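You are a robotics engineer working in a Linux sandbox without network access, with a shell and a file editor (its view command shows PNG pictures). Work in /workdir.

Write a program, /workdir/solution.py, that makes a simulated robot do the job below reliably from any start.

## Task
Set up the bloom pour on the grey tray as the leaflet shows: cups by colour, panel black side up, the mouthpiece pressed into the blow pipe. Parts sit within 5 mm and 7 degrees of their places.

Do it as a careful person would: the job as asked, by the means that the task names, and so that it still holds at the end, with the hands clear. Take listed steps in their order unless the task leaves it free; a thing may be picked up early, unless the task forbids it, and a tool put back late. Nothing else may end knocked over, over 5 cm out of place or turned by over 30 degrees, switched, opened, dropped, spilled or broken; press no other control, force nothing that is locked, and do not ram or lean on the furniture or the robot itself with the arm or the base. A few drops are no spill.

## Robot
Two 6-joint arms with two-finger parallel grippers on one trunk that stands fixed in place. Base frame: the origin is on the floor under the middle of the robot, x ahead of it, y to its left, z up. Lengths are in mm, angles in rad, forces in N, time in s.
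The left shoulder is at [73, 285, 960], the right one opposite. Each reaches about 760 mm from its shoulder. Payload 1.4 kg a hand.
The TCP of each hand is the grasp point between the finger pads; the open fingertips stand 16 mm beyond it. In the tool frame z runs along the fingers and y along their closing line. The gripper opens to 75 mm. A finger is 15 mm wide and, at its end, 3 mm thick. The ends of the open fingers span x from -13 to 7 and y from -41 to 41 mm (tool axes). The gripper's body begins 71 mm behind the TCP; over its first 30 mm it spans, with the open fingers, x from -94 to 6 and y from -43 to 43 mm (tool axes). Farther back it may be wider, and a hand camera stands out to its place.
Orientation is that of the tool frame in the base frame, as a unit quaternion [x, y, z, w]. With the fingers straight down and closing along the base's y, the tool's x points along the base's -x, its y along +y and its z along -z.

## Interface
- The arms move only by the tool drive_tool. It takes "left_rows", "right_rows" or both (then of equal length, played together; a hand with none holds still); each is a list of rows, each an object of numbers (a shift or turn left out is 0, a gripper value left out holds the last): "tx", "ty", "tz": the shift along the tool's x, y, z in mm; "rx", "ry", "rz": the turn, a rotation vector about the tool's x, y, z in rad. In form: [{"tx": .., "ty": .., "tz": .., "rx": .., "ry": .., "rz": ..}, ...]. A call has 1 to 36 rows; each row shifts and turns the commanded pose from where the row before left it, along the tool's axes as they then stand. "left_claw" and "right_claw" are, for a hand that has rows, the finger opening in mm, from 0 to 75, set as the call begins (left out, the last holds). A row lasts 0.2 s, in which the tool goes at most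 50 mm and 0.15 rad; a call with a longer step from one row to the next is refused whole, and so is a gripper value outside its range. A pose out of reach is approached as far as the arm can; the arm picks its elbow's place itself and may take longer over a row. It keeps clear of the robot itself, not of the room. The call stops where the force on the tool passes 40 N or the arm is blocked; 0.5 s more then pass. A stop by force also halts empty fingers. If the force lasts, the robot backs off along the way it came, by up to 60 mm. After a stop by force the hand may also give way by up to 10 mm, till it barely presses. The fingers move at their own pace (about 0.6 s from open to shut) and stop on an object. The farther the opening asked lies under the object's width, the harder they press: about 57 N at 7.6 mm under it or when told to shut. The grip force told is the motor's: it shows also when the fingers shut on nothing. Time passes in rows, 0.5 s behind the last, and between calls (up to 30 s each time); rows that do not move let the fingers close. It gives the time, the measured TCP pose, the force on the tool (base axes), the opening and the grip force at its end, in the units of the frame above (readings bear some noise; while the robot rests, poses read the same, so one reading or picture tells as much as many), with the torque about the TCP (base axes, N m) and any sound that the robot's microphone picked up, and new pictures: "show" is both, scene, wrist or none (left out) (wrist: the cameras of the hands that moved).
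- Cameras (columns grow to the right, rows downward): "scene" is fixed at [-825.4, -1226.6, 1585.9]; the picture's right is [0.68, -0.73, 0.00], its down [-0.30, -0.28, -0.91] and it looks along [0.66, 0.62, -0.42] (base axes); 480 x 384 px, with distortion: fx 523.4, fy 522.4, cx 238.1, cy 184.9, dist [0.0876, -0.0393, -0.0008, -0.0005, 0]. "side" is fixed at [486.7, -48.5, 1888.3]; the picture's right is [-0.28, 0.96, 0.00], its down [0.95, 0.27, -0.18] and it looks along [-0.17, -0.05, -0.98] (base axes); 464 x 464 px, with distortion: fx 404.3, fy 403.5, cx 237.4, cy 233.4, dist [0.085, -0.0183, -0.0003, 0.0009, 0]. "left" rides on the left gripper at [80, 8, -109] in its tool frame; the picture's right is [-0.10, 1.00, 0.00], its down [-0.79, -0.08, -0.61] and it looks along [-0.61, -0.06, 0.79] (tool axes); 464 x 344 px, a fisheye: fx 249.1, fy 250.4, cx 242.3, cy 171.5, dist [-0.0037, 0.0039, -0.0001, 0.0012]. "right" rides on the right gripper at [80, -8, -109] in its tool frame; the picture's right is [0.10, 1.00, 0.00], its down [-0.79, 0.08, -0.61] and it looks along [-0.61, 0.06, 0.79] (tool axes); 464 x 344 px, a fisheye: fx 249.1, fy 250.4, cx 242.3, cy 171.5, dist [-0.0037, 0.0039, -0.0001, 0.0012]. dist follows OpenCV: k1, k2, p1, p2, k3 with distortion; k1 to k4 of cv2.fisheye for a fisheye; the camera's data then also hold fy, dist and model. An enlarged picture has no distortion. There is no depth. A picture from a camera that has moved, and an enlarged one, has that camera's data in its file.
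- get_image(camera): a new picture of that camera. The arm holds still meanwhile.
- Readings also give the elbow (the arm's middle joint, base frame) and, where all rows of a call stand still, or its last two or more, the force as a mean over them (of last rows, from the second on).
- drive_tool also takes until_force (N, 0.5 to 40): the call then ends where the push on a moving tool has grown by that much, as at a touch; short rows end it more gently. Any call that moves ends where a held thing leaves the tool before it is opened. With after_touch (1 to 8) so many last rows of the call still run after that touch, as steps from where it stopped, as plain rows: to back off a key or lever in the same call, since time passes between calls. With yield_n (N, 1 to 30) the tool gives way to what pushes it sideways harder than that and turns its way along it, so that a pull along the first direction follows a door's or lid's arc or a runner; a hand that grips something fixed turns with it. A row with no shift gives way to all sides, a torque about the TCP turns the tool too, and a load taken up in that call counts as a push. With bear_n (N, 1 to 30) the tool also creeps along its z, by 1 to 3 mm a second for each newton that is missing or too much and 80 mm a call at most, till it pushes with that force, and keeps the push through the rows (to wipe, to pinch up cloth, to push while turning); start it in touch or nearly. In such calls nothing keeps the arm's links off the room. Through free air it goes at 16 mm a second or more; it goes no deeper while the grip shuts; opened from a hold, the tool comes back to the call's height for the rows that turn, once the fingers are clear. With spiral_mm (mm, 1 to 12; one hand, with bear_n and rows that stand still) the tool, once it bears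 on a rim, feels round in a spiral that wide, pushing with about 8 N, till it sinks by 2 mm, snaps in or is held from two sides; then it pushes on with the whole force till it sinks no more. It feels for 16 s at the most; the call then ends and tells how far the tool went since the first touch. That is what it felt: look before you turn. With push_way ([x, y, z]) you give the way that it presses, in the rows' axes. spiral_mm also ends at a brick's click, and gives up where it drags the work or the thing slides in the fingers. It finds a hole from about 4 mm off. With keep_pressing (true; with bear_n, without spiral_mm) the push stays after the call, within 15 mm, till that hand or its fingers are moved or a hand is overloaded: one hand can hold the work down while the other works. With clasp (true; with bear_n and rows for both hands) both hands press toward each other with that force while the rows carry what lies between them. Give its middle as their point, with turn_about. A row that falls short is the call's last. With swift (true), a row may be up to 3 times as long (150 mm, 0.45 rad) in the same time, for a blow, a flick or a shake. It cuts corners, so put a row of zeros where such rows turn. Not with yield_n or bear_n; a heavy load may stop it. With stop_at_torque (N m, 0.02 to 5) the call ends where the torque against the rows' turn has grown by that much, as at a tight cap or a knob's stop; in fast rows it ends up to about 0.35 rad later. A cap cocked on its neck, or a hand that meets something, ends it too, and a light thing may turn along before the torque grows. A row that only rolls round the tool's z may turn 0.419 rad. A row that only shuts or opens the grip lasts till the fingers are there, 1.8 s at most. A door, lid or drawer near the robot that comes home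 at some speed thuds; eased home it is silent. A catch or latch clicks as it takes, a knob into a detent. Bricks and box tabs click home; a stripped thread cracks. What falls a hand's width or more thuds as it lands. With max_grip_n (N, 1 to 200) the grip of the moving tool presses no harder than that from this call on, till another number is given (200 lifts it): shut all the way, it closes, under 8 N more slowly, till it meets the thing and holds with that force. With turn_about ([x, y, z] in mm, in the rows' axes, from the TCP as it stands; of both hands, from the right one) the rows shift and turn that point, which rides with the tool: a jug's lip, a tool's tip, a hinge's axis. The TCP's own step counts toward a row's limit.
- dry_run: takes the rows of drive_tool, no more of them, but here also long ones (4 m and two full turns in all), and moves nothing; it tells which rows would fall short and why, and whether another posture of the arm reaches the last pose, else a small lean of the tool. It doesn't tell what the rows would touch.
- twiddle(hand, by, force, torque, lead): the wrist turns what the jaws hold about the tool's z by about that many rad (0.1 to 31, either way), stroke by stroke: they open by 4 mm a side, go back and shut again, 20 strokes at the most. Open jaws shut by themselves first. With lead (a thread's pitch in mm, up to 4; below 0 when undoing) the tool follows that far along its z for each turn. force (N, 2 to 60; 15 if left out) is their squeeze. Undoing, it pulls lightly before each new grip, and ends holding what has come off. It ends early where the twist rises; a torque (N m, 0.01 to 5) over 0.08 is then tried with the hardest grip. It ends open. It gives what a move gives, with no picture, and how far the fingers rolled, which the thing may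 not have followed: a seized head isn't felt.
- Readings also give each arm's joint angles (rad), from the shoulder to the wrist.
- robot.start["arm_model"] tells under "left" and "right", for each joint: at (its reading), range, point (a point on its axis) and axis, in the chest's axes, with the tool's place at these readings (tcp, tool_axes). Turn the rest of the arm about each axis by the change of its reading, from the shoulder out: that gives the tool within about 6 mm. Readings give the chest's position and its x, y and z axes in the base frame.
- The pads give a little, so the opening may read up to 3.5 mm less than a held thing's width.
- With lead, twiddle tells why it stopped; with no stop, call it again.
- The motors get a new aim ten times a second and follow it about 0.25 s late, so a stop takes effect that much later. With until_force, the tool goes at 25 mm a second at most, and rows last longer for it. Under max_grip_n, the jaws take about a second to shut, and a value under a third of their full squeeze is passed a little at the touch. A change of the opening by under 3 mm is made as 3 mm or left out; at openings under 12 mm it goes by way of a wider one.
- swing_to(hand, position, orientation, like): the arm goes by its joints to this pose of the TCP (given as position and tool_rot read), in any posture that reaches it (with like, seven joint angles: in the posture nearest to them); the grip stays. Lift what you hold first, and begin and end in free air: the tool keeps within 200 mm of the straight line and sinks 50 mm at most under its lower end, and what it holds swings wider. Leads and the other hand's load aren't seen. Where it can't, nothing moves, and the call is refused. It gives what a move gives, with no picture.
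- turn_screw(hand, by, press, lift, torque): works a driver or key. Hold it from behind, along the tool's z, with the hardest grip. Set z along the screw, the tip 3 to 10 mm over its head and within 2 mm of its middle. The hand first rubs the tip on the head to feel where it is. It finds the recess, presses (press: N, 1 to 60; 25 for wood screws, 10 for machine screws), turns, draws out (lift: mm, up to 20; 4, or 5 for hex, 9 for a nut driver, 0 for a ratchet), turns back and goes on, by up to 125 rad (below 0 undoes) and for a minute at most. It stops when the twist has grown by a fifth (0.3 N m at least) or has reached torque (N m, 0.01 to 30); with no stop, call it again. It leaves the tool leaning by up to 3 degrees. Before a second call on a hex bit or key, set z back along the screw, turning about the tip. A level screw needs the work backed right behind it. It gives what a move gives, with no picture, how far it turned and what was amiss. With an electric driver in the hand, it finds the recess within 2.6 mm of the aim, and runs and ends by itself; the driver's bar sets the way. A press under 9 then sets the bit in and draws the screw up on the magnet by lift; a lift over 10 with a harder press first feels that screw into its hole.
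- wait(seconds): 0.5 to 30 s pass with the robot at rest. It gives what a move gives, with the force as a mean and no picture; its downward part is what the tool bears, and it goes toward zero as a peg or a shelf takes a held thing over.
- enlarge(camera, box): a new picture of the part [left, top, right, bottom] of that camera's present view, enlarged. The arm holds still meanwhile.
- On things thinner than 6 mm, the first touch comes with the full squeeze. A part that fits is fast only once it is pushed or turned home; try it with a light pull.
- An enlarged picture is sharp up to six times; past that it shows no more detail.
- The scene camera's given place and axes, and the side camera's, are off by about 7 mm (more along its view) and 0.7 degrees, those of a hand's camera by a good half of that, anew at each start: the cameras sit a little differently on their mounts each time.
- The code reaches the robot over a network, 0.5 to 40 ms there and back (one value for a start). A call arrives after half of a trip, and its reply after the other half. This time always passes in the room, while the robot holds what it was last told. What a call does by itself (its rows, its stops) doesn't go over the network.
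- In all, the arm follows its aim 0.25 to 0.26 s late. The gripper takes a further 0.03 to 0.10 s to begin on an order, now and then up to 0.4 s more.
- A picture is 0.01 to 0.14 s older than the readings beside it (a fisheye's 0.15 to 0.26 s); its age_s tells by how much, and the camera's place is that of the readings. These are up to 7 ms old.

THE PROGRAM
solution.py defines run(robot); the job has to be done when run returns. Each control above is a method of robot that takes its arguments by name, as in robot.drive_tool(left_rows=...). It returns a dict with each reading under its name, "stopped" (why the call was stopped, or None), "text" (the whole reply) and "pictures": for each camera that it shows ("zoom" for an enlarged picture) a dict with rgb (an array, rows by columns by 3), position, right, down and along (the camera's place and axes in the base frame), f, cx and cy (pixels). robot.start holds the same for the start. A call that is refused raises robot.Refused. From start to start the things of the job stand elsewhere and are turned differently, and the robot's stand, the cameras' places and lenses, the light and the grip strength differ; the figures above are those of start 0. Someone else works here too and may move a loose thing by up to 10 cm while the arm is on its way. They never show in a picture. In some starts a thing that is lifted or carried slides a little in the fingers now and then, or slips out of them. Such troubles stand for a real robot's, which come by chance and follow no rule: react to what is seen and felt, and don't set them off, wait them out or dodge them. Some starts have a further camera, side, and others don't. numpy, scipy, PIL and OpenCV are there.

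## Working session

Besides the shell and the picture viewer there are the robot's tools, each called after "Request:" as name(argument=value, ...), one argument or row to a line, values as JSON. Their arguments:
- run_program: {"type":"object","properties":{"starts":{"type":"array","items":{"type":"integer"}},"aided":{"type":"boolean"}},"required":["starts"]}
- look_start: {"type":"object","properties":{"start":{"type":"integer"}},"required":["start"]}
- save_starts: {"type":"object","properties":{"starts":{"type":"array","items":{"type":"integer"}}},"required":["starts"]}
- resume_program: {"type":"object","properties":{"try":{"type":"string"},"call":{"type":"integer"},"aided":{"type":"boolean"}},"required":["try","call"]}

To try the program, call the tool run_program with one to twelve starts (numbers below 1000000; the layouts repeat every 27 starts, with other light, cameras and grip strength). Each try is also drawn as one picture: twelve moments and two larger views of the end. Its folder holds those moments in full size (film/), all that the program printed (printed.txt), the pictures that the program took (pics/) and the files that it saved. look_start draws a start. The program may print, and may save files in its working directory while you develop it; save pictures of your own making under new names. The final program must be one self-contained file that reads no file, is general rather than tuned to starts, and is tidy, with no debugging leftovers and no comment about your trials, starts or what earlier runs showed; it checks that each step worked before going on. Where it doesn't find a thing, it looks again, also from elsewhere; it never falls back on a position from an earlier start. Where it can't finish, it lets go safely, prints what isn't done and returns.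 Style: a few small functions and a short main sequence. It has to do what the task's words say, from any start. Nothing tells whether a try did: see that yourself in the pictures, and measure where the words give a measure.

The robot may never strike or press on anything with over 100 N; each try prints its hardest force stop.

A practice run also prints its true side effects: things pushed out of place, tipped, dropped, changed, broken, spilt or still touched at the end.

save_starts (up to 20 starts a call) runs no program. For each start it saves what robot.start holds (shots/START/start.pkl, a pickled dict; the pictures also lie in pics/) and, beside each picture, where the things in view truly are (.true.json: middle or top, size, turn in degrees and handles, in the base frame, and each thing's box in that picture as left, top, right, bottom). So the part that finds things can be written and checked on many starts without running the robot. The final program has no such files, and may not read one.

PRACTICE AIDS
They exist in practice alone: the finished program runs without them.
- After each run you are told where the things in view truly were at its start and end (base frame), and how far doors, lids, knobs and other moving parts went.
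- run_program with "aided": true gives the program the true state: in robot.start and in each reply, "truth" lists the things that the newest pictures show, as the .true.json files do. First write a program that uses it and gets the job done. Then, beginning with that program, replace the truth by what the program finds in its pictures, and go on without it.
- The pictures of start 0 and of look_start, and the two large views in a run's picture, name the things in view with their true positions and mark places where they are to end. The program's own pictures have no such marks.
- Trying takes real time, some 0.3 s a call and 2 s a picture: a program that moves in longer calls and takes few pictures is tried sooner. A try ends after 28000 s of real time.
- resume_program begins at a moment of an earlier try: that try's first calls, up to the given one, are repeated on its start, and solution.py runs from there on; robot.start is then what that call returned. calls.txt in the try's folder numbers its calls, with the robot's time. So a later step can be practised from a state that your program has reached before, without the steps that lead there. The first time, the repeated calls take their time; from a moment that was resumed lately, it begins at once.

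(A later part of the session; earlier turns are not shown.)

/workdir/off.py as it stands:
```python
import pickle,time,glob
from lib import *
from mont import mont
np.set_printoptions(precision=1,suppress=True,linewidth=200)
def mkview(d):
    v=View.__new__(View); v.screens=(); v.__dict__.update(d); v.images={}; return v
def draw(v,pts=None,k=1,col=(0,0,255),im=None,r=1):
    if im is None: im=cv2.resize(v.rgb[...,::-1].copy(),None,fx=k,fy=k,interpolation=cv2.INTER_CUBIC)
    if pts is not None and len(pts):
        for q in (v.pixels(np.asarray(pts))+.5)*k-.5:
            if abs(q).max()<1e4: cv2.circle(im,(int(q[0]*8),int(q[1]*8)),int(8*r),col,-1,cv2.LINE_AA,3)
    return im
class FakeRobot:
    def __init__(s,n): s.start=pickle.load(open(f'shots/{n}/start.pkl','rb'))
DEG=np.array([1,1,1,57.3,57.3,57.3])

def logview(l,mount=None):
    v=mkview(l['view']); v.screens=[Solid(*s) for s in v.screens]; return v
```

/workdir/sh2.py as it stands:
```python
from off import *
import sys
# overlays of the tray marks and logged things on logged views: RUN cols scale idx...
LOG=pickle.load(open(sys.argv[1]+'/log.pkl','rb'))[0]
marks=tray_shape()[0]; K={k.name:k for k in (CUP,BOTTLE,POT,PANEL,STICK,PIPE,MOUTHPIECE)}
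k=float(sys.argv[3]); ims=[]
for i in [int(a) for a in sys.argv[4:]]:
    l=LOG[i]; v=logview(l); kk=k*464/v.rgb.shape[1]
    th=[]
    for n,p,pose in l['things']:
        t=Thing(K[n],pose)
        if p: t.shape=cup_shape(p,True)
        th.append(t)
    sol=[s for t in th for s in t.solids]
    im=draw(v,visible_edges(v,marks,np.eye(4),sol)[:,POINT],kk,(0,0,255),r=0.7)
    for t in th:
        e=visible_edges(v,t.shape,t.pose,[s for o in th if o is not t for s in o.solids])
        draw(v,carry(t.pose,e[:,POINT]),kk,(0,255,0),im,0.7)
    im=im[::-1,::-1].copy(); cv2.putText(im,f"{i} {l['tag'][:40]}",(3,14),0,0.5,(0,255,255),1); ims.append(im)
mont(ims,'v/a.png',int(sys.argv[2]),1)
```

View /workdir/runs/075_start41/film.png

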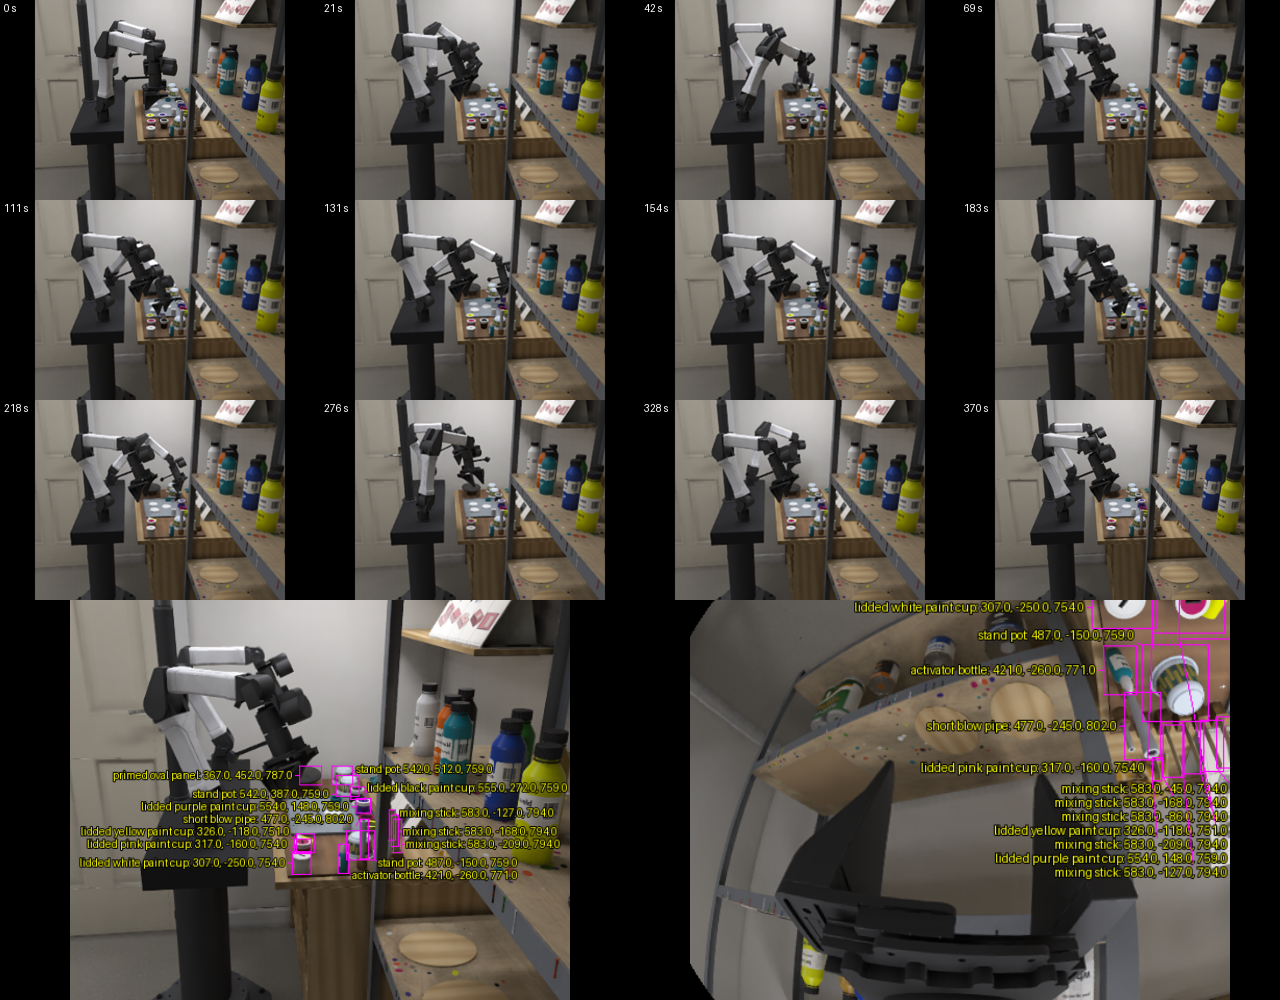

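```bash
cd /workdir; sed -n '15,75p' runs/075_start41/dbg.txt | cut -c1-170; python sh2.py runs/075_start41 4 0.8 14 16 17 19 21 23 24 25 26 27 32 34
```

```text
== call 34 t165 left purple cup [ -50.3 -225.2] -> [112.   0.   5.] cost 10 yaw -45 pitch 20 h 52
  grip 68 -> 68.0 0.1N z 290.3
  #17 cal l 160/0.94 [-0.4 -1.1 -0.1 -0.1 -0.  -0. ]
  #17 cal2 l 884/0.89 [-0.1 -0.4  0.2 -0.3  0.1 -0. ]
  #17 refit purple cup 299/0.79 [-0.   0.   0.1 -0.  -0.   0. ] -> [ -49.6 -225.4    0.5] yaw 0 lean 0.1 
  creep 6mm n2  [0.1 0.2 1.7] w0.3 f3 
  creep 42mm n9  [ 0.5 -0.1 -0.2] w3.9 f9 
  #18 refit purple cup 177/0.93 [ 0. -0. -0.  0.  0. -0.] -> [ -50.7 -225.3   -0.2] yaw -0 lean 0.0 
  creep 2mm n2  [0.3 0.2 0.4] w0.4 f5 
  grip 0 -> 48.7 19.9N z 52.4
  took 48.7 19.9N z 52
  creep 35mm n8  [-0.8  0.2  0.4] w3.8 f4 
  #20 cal l 349/0.64 [ 0.2 -0.1 -0.7  0.   0.   0. ]
  #20 hold 301/0.84 [-1.7  0.1 -0.6  0.1 -0.2 -0.2] 
  creep 24mm n24  [1.1 1.1 0.7] w2.2 f8 
  #22 cal l 321/0.75 [ 1.7  1.   0.7  0.  -0.2  0.1]
  #22 hold 292/0.82 [ 0.   0.  -0.1 -0.1 -0.1 -0.1] 
  creep 3mm n2  [0.  0.  1.9] w0.3 f3 
  creep 10mm n6  [1.4 0.3 0.6] w1.7 f2 
  creep 11mm n6  [-0.2  0.8 -0. ] w0.8 f5 
  grip 62 -> 61.7 0.1N z 55.3
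  creep 0mm n2  [ 0. -0.  0.] w0.0 f0 g61.7/0.1
  creep 22mm n8  [ 1.  -0.6  0.8] w1.3 f9 g61.7/0.2
  #24 cal l 353/0.73 [ 0.9 -0.6  0.4 -0.  -0.2 -0. ]
  #24 refit purple cup 249/0.78 [-0.  0.  0.  0.  0.  0.] -> [112.2   1.6   4.9] yaw 0 lean 0.1 
  PUT purple cup misfit [1.6 0.4]
== call 122 t315 left black cup [ -50.2 -304.8] -> [112. 126.   5.] cost 11 yaw -29 pitch 30 h 52
  grip 68 -> 67.6 0.1N z 293.9
  #26 cal l 75/0.83 [ 0.3  0.4  0.6  0.  -0.1  0. ]
  #26 cal2 l 595/0.81 [-1.2 -1.1  0.2 -0.3  0.1 -0. ]
  #26 refit black cup 320/0.84 [-0.  -0.   0.  -0.  -0.  -0.1] -> [ -49.7 -305.7   -0. ] yaw 0 lean 0.2 
  creep 5mm n4  [-0.4  0.6 -1. ] w1.9 f2 
  creep 39mm n14  [ 0.4 -1.7  1. ] w2.3 f6 
  #27 refit black cup 178/0.93 [-0.1  0.   0.  -0.   0.  -0. ] -> [ -50.3 -306.7    1.2] yaw 0 lean 0.3 
  creep 1mm n4  [ 0.6 -0.1 -0.6] w1.4 f7 
  grip 0 -> 48.5 18.9N z 52.7
  took 48.5 18.9N z 53
  creep 35mm n18  [ 0.  -0.8  1.3] w2.8 f10 
  #29 cal l 308/0.59 [ 0.7  0.3  0.   0.  -0.1  0. ]
  #29 hold 287/0.79 [ 0.2  0.1  0.1 -0.5 -0.   0.2] 
  creep 10mm n4  [-1.1  0.3 -0.5] w1.2 f3 
  #31 cal l 277/0.57 [-0.5  0.3  0.2 -0.   0.1  0.1]
  #31 hold 289/0.80 [-0. -0.  0. -0.  0. -0.] 
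  creep 3mm n4  [ 0.  -0.2 -0.9] w3.6 f1 
  creep 7mm n2  [ 0.2 -0.1 -0.4] w0.6 f3 
  creep 10mm n3  [1.4 0.  1.4] w1.4 f2 
  grip 62 -> 62.6 0.1N z 57.2
  creep 0mm n1  [ 0.2 -0.   0.1] w0.0 f1 g62.6/0.0
  creep 23mm n5  [-0.5  1.   0.2] w1.8 f8 g62.6/0.1
  #33 cal l 339/0.64 [ 0.8  0.8  0.2  0.  -0.1  0.1]
  #33 refit black cup 250/0.78 [ 0.   0.  -0.   0.   0.   2.5] -> [112.5 125.7   4.8] yaw -0 lean 0.1 
  PUT black cup misfit [0.6 0.4]
== call 200 t428 left pink cup [-125.  -304.9] -> [112. -63.   5.] cost 11 yaw -60 pitch 30 h 52
  grip 68 -> 68.5 0.1N z 294.1
  #35 cal l 4/1.00 [ 0.2 -1.   0.1 -0.1 -0.  -0.1]
  #35 cal2 l 504/0.63 [-0.9 -1.4  0.1 -0.2  0.   0. ]
  #35 refit pink cup 255/0.67 [-0.   0.   0.   0.   0.   0.1] -> [-125.  -307.4    0. ] yaw 2 lean 0.1 
  RELOCATE yellow cup
  #36 cal r 531/0.83 [-2.3 -0.5 -0.9 -0.   0.2  0.1]
  #36 refit yellow cup 25/0.18 [ 8.5 11.7  0.2 -0.1  0.1  0.6] -> [-125.1 -225.1   -0.5] yaw 1 lean 0.0 
  #37 cal r 453/0.85 [ 0.6  0.5  0.6  0.1 -0.1  0. ]
```

View /workdir/v/a.png

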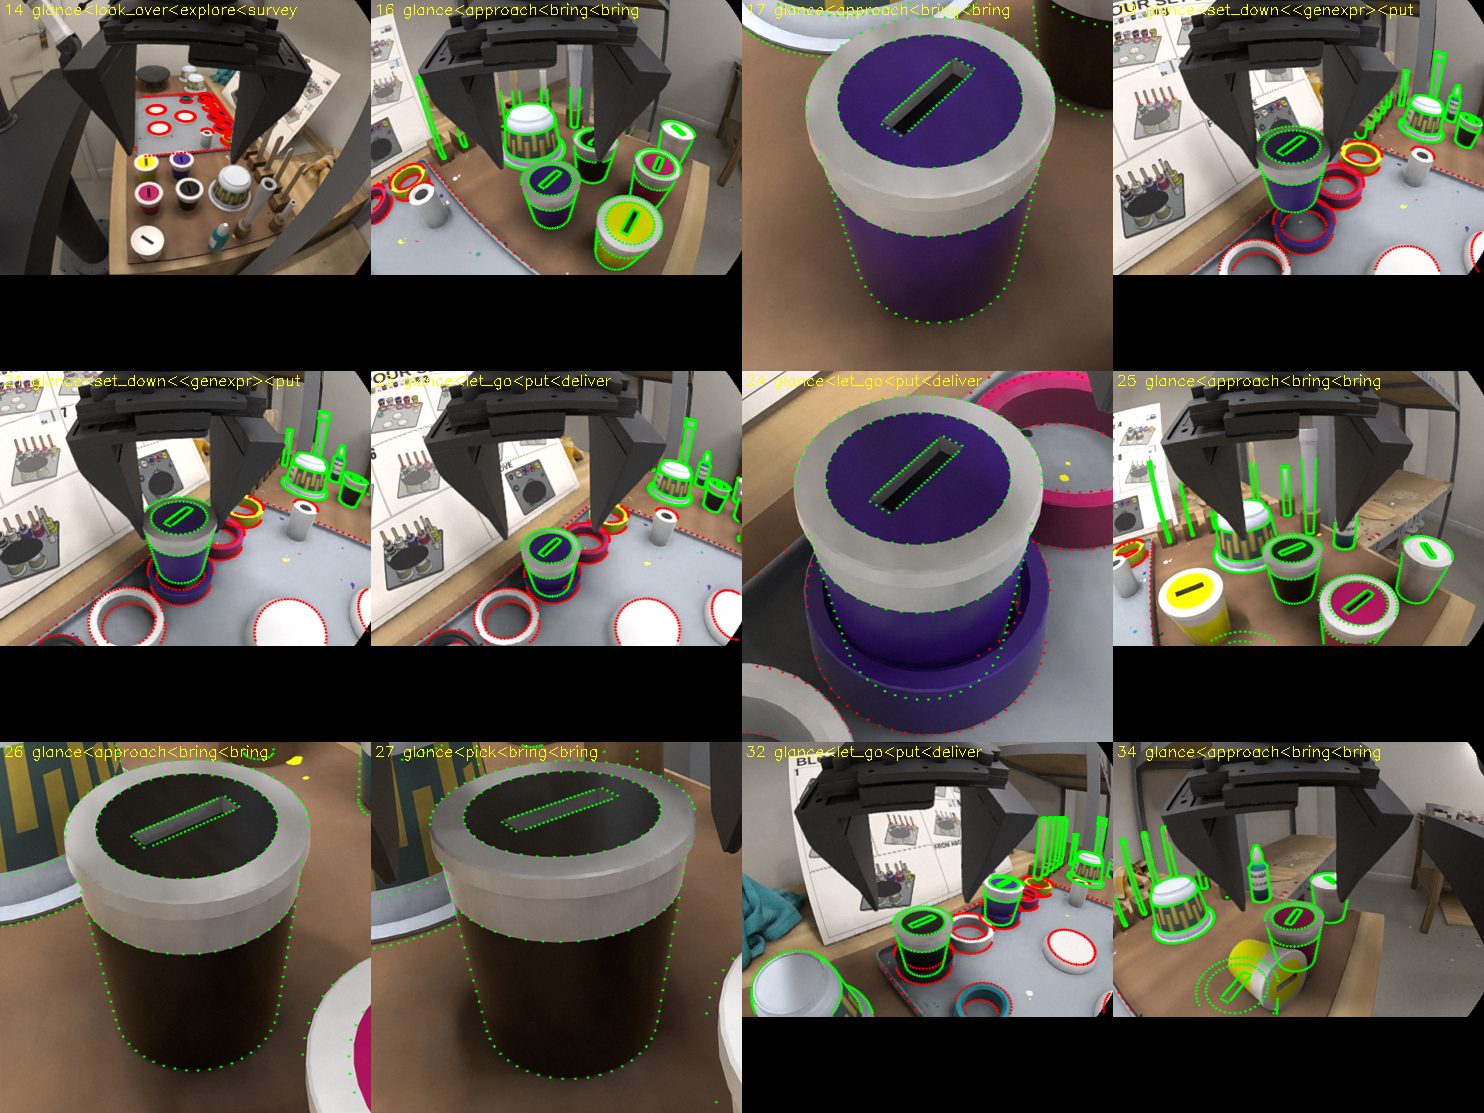

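```bash
cd /workdir && ls && wc -l src/*.py && cat src/h_work.py
```

```text
an1.py
an10.py
an2.py
an3.py
an4.py
an5.py
an6.py
an7.py
an8.py
an9.py
ba.pkl
ba.py
ba2.py
bak
build.py
cf.py
ck.py
cy.py
dr.py
dt.py
dt2.py
dt3.py
dt4.py
e1.py
e2.py
e3.py
e4.py
e5.py
e50.py
e6.py
ed.py
edge0.py
el.py
el2.py
exp_base.py
ff.pkl
ff.py
ff2.py
fg.py
fg2.py
fg3.py
fr.pkl
fr.py
fr2.py
gd.py
gd2.py
gd3.py
gd4.py
gd5.py
gd6.py
guard.pkl
kin.py
ks.py
lay.py
lc.sh
lf.py
lg.sh
lib.py
lk.sh
lr.py
mc.py
mj.py
mk.sh
mk2.py
mont.py
mv.py
mv2.py
ob.py
ob2.py
ob3.py
off.py
pics
pl.py
pl2.py
pl3.py
pl4.py
pl5.py
pl6.py
pn.py
pn2.py
poses.pkl
pp.py
pr.py
q1.py
q2.py
q3.py
q4.py
rim.py
rp.py
rs.py
runs
sh.py
sh2.py
shots
sl.py
solution.py
sq.py
sq2.py
src
st.py
start0
t1.py
t2.py
t3.py
tl.py
tl2.py
tl3.py
tl4.py
tr.py
v
vis0.py
why.py
x
  163 src/a_geometry.py
  265 src/b_shapes.py
  192 src/c_vision.py
  338 src/d_hand.py
  300 src/e_bench.py
  316 src/f_find.py
  116 src/g_plan.py
  195 src/h_work.py
   60 src/i_main.py
 1945 total
# ---------------------------------------------------------------- taking and putting down

def misfit(thing, place):
    """How far (mm) the thing's middle is from its place, and by how much (degrees) it is turned or leans."""
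    pose = inverse(place.pose) @ thing.pose
    middle = thing.kind.corners[:, 2].max() / 2 * Z
    turned = (heading(pose) + np.pi / 2) % np.pi - np.pi / 2 if thing.kind.spins == 2 else 0
    return np.linalg.norm(carry(pose, [middle]) - middle), np.degrees(np.hypot(turned, lean(pose)))


def sits(thing, place):
    pressed = not place.snaps or thing.place is not None and thing.place.snaps
    return thing.paint == place.paint and pressed and bool(np.all(np.less(misfit(thing, place), place.limits)))


def approach(bench, leg):
    """Goes to the thing and measures it and its loose neighbours; where one has been moved, finds it and gives up the leg."""
    hand, thing, planned = leg.hand, leg.thing, leg.thing.pose
    bench.park(bench.other(hand))
    hand.grip(thing.kind.opening)
    bench.travel(hand, planned @ leg.come @ shift(-thing.kind.back * Z))
    views = look(bench, hand, outline_points(thing))
    gone = [] if refit(bench, views, thing).good else [thing]
    loose = [other for other in bench.things if other is not thing and not other.place and not other.kind.holder]
    gone += [other for other in loose if apart(other.pose, planned) < 200 and is_gone(bench, views[:1], other)]
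    for each in gone:
        relocate(bench, each)
    if gone or apart(planned, thing.pose) > 8 or abs(step_between(planned, thing.pose)[5]) > 0.2:
        raise Trouble(f"things have been moved near the {thing}")


def pinch(hand, kind, grasp):
    hand.creep(grasp, 1.5)
    if apart(hand.pose, grasp) < 5.5:
        hand.grip(0, kind.force)


def wedge(hand, kind, grasp):
    """Fingers that shut on a thin pot may crack it, so they are set above it and slid down its taper until they bear."""
    for tighter in (0, 1, 2):
        hand.creep(raised(grasp, ABOVE_TAPER), 1.5)
        hand.grip(kind.width - tighter)
        for height in (10, 5, 0, -3):
            if not hand.creep(raised(grasp, height), 1.5) or hand.squeeze > 2 * kind.force:
                break
        if hand.squeeze >= kind.force:
            return
        hand.grip(kind.opening)


def let_go(bench, hand, watcher, opening, way_out):
    """Opens the fingers, takes them straight back by way of a pose, and measures where the thing has come to rest."""
    thing = hand.held
    hand.grip(opening)
    hand.held = None
    hand.creep(way_out)
    hand.creep(way_out @ shift(-0.5 * thing.kind.back * Z))
    hand.move(way_out @ shift(-thing.kind.back * Z), pace=12)
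    if not refit(bench, look(bench, watcher, outline_points(thing)), thing).good:
        relocate(bench, thing)


def pick(bench, leg):
    hand, thing, kind = leg.hand, leg.thing, leg.thing.kind
    hand.creep(thing.pose @ leg.come @ shift((5 - kind.back) * Z))
    hand.creep(thing.pose @ leg.come, 2)
    if apart(hand.pose, thing.pose @ leg.come) < 6 and not refit(bench, [glance(bench, hand, outline_points(thing))], thing).refuted:
        (wedge if kind is POT else pinch)(hand, kind, thing.pose @ leg.take)
    taken = hand.pose
    along_pads = step_between(taken, thing.pose @ leg.take) * (1, 0, 1, 0, 1, 0)
    hand.held, hand.hold, thing.steady = thing, moved_by(along_pads) @ inverse(leg.grasp), False
    if hand.grips():
        hand.creep(raised(taken, kind.lift))
    if hand.grips() and apart(hand.pose, raised(taken, kind.lift)) < 9:
        return
    if hand.grips():
        hand.creep(taken)
    let_go(bench, hand, hand, kind.opening, raised(thing.pose @ leg.come, max(0, (hand.pose - taken)[2, 3])))
    raise Trouble(f"the {thing} was not lifted")


def watcher_for(bench, hand):
    """The hand whose camera shows the held thing: the panel lies edge-on to that of its own hand."""
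    if hand.held.kind is not PANEL:
        return hand
    bench.follow_loads()
    go_to_see(bench, bench.other(hand), outline_points(hand.held), 300, (), hand.held)
    return bench.other(hand)


def set_down(bench, hand, watcher, place, goal):
    """Lowers the held thing into its place, measuring both on the way; `goal` gives the tool's pose for a height."""
    def lower(height, tolerance=3.0, on_the_way=3.0):
        return hand.grips() and hand.creep(goal(height), tolerance, hand.hold[:3, 3], on_the_way)

    for height, tolerance in ((5, 1.5), (2, place.tolerance)):
        if hand.grips():
            bench.follow_loads()
            mouth = carry(place.pose, 14 * spokes(8) + place.depth * Z)
            views = look(bench, watcher, np.vstack([outline_points(hand.held), mouth]))
            if place.base:
                refit(bench, views, place.base)
            measure_hold(bench, views, hand)
        lower(place.depth + height, tolerance)
    if lower(max(0, place.depth - 6), 2 * place.tolerance, 1.5 * place.tolerance):
        if place.snaps and lower(5) and hand.press_home():
            return True
        if not place.snaps and (lower(-1, 2 * place.tolerance) or apart(hand.pose, goal(0)) < 8):
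            return True
    lower(place.depth + HOVER)
    return False


def put(bench, leg):
    hand, thing, place = leg.hand, leg.thing, leg.place
    posture = leg.leave @ inverse(leg.grasp)

    def goal(height):
        return raised(place.pose @ posture @ inverse(hand.hold), height)

    bench.travel(hand, goal(place.depth + HOVER))
    watcher = watcher_for(bench, hand)
    is_down = any(set_down(bench, hand, watcher, place, goal) for _ in range(3))
    if hand.grips() and not is_down:
        raise Trouble(f"the {thing} does not go into its place")
    thing.put(place.pose @ turn(2, heading(posture)))
    thing.place = place if is_down else None
    let_go(bench, hand, watcher, thing.kind.release, hand.pose @ inverse(leg.leave) @ leg.go)


def deliver(bench, leg):
    """Puts the held thing in its place, or else back where it was; if it slips out on the way, it is looked for."""
    hand, thing = leg.hand, leg.thing
    for each in (leg, leg.undone()) * 2:
        try:
            put(bench, each)
            return
        except Trouble as trouble:
            print(trouble)
        if not hand.grips():
            bench.follow_loads()
            hand.grip(thing.kind.opening)
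            hand.held = thing.place = None
            relocate(bench, thing, leg.rest, leg.place.pose)
            return
    raise Lost(f"the {thing} cannot be put down")


def bring(bench, leg):
    """Carries out a leg and tells whether that worked; a grasp that did not is shunned from then on."""
    try:
        approach(bench, leg)
        if not sits(leg.thing, leg.place):
            pick(bench, leg)
            deliver(bench, leg)
    except Trouble as trouble:
        print(trouble)
    for hand in (bench.other(leg.hand), leg.hand):
        bench.park(hand)
    arrived = misfit(leg.thing, leg.place)[0] < 10
    leg.thing.shunned[leg.choice] += 0 if arrived else 6
    return arrived


def empty(bench, kind, places):
    return [place for place in places if not any(sits(thing, place) for thing in bench.all(kind))]


def next_way(bench, kind, places):
    """The legs for the next thing of a kind: one that has missed its place on the tray, or else the easiest.

    Sticks go to the hardest place first and pots to the innermost, since each one hems in its neighbours.
    """
    free = [thing for thing in bench.all(kind) if not any(sits(thing, place) for place in places)]
    pairs = [(thing, place) for thing in free for place in empty(bench, kind, places) if thing.paint == place.paint]
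    astray = [pair for pair in pairs if misfit(*pair)[0] < 30]
    if kind is STICK and not astray:
        ways = [choose(bench, [(thing, place) for thing in free]) for place in empty(bench, kind, places)]
        return max(filter(None, ways), key=total, default=[])
    if kind is POT:
        pairs = [pair for pair in pairs if pair[1] is pairs[0][1]]
    return choose(bench, astray or [pair for pair in pairs if over_tray(pair[0].pose[:3, 3])] or pairs)


def fill(bench, kind, places):
    """Brings the things of one kind to their places; after a stop on the way, the second leg is planned anew."""
    for _ in range(3 * len(places) + 4):
        if not empty(bench, kind, places):
            return
        way = next_way(bench, kind, places)
        if way and bring(bench, way[0]) and len(way) > 1:
            for leg in choose(bench, [(way[1].thing, way[1].place)])[:1]:
                bring(bench, leg)
    if empty(bench, kind, places):
        raise Trouble(f"not every {kind.name} sits in its place")
```

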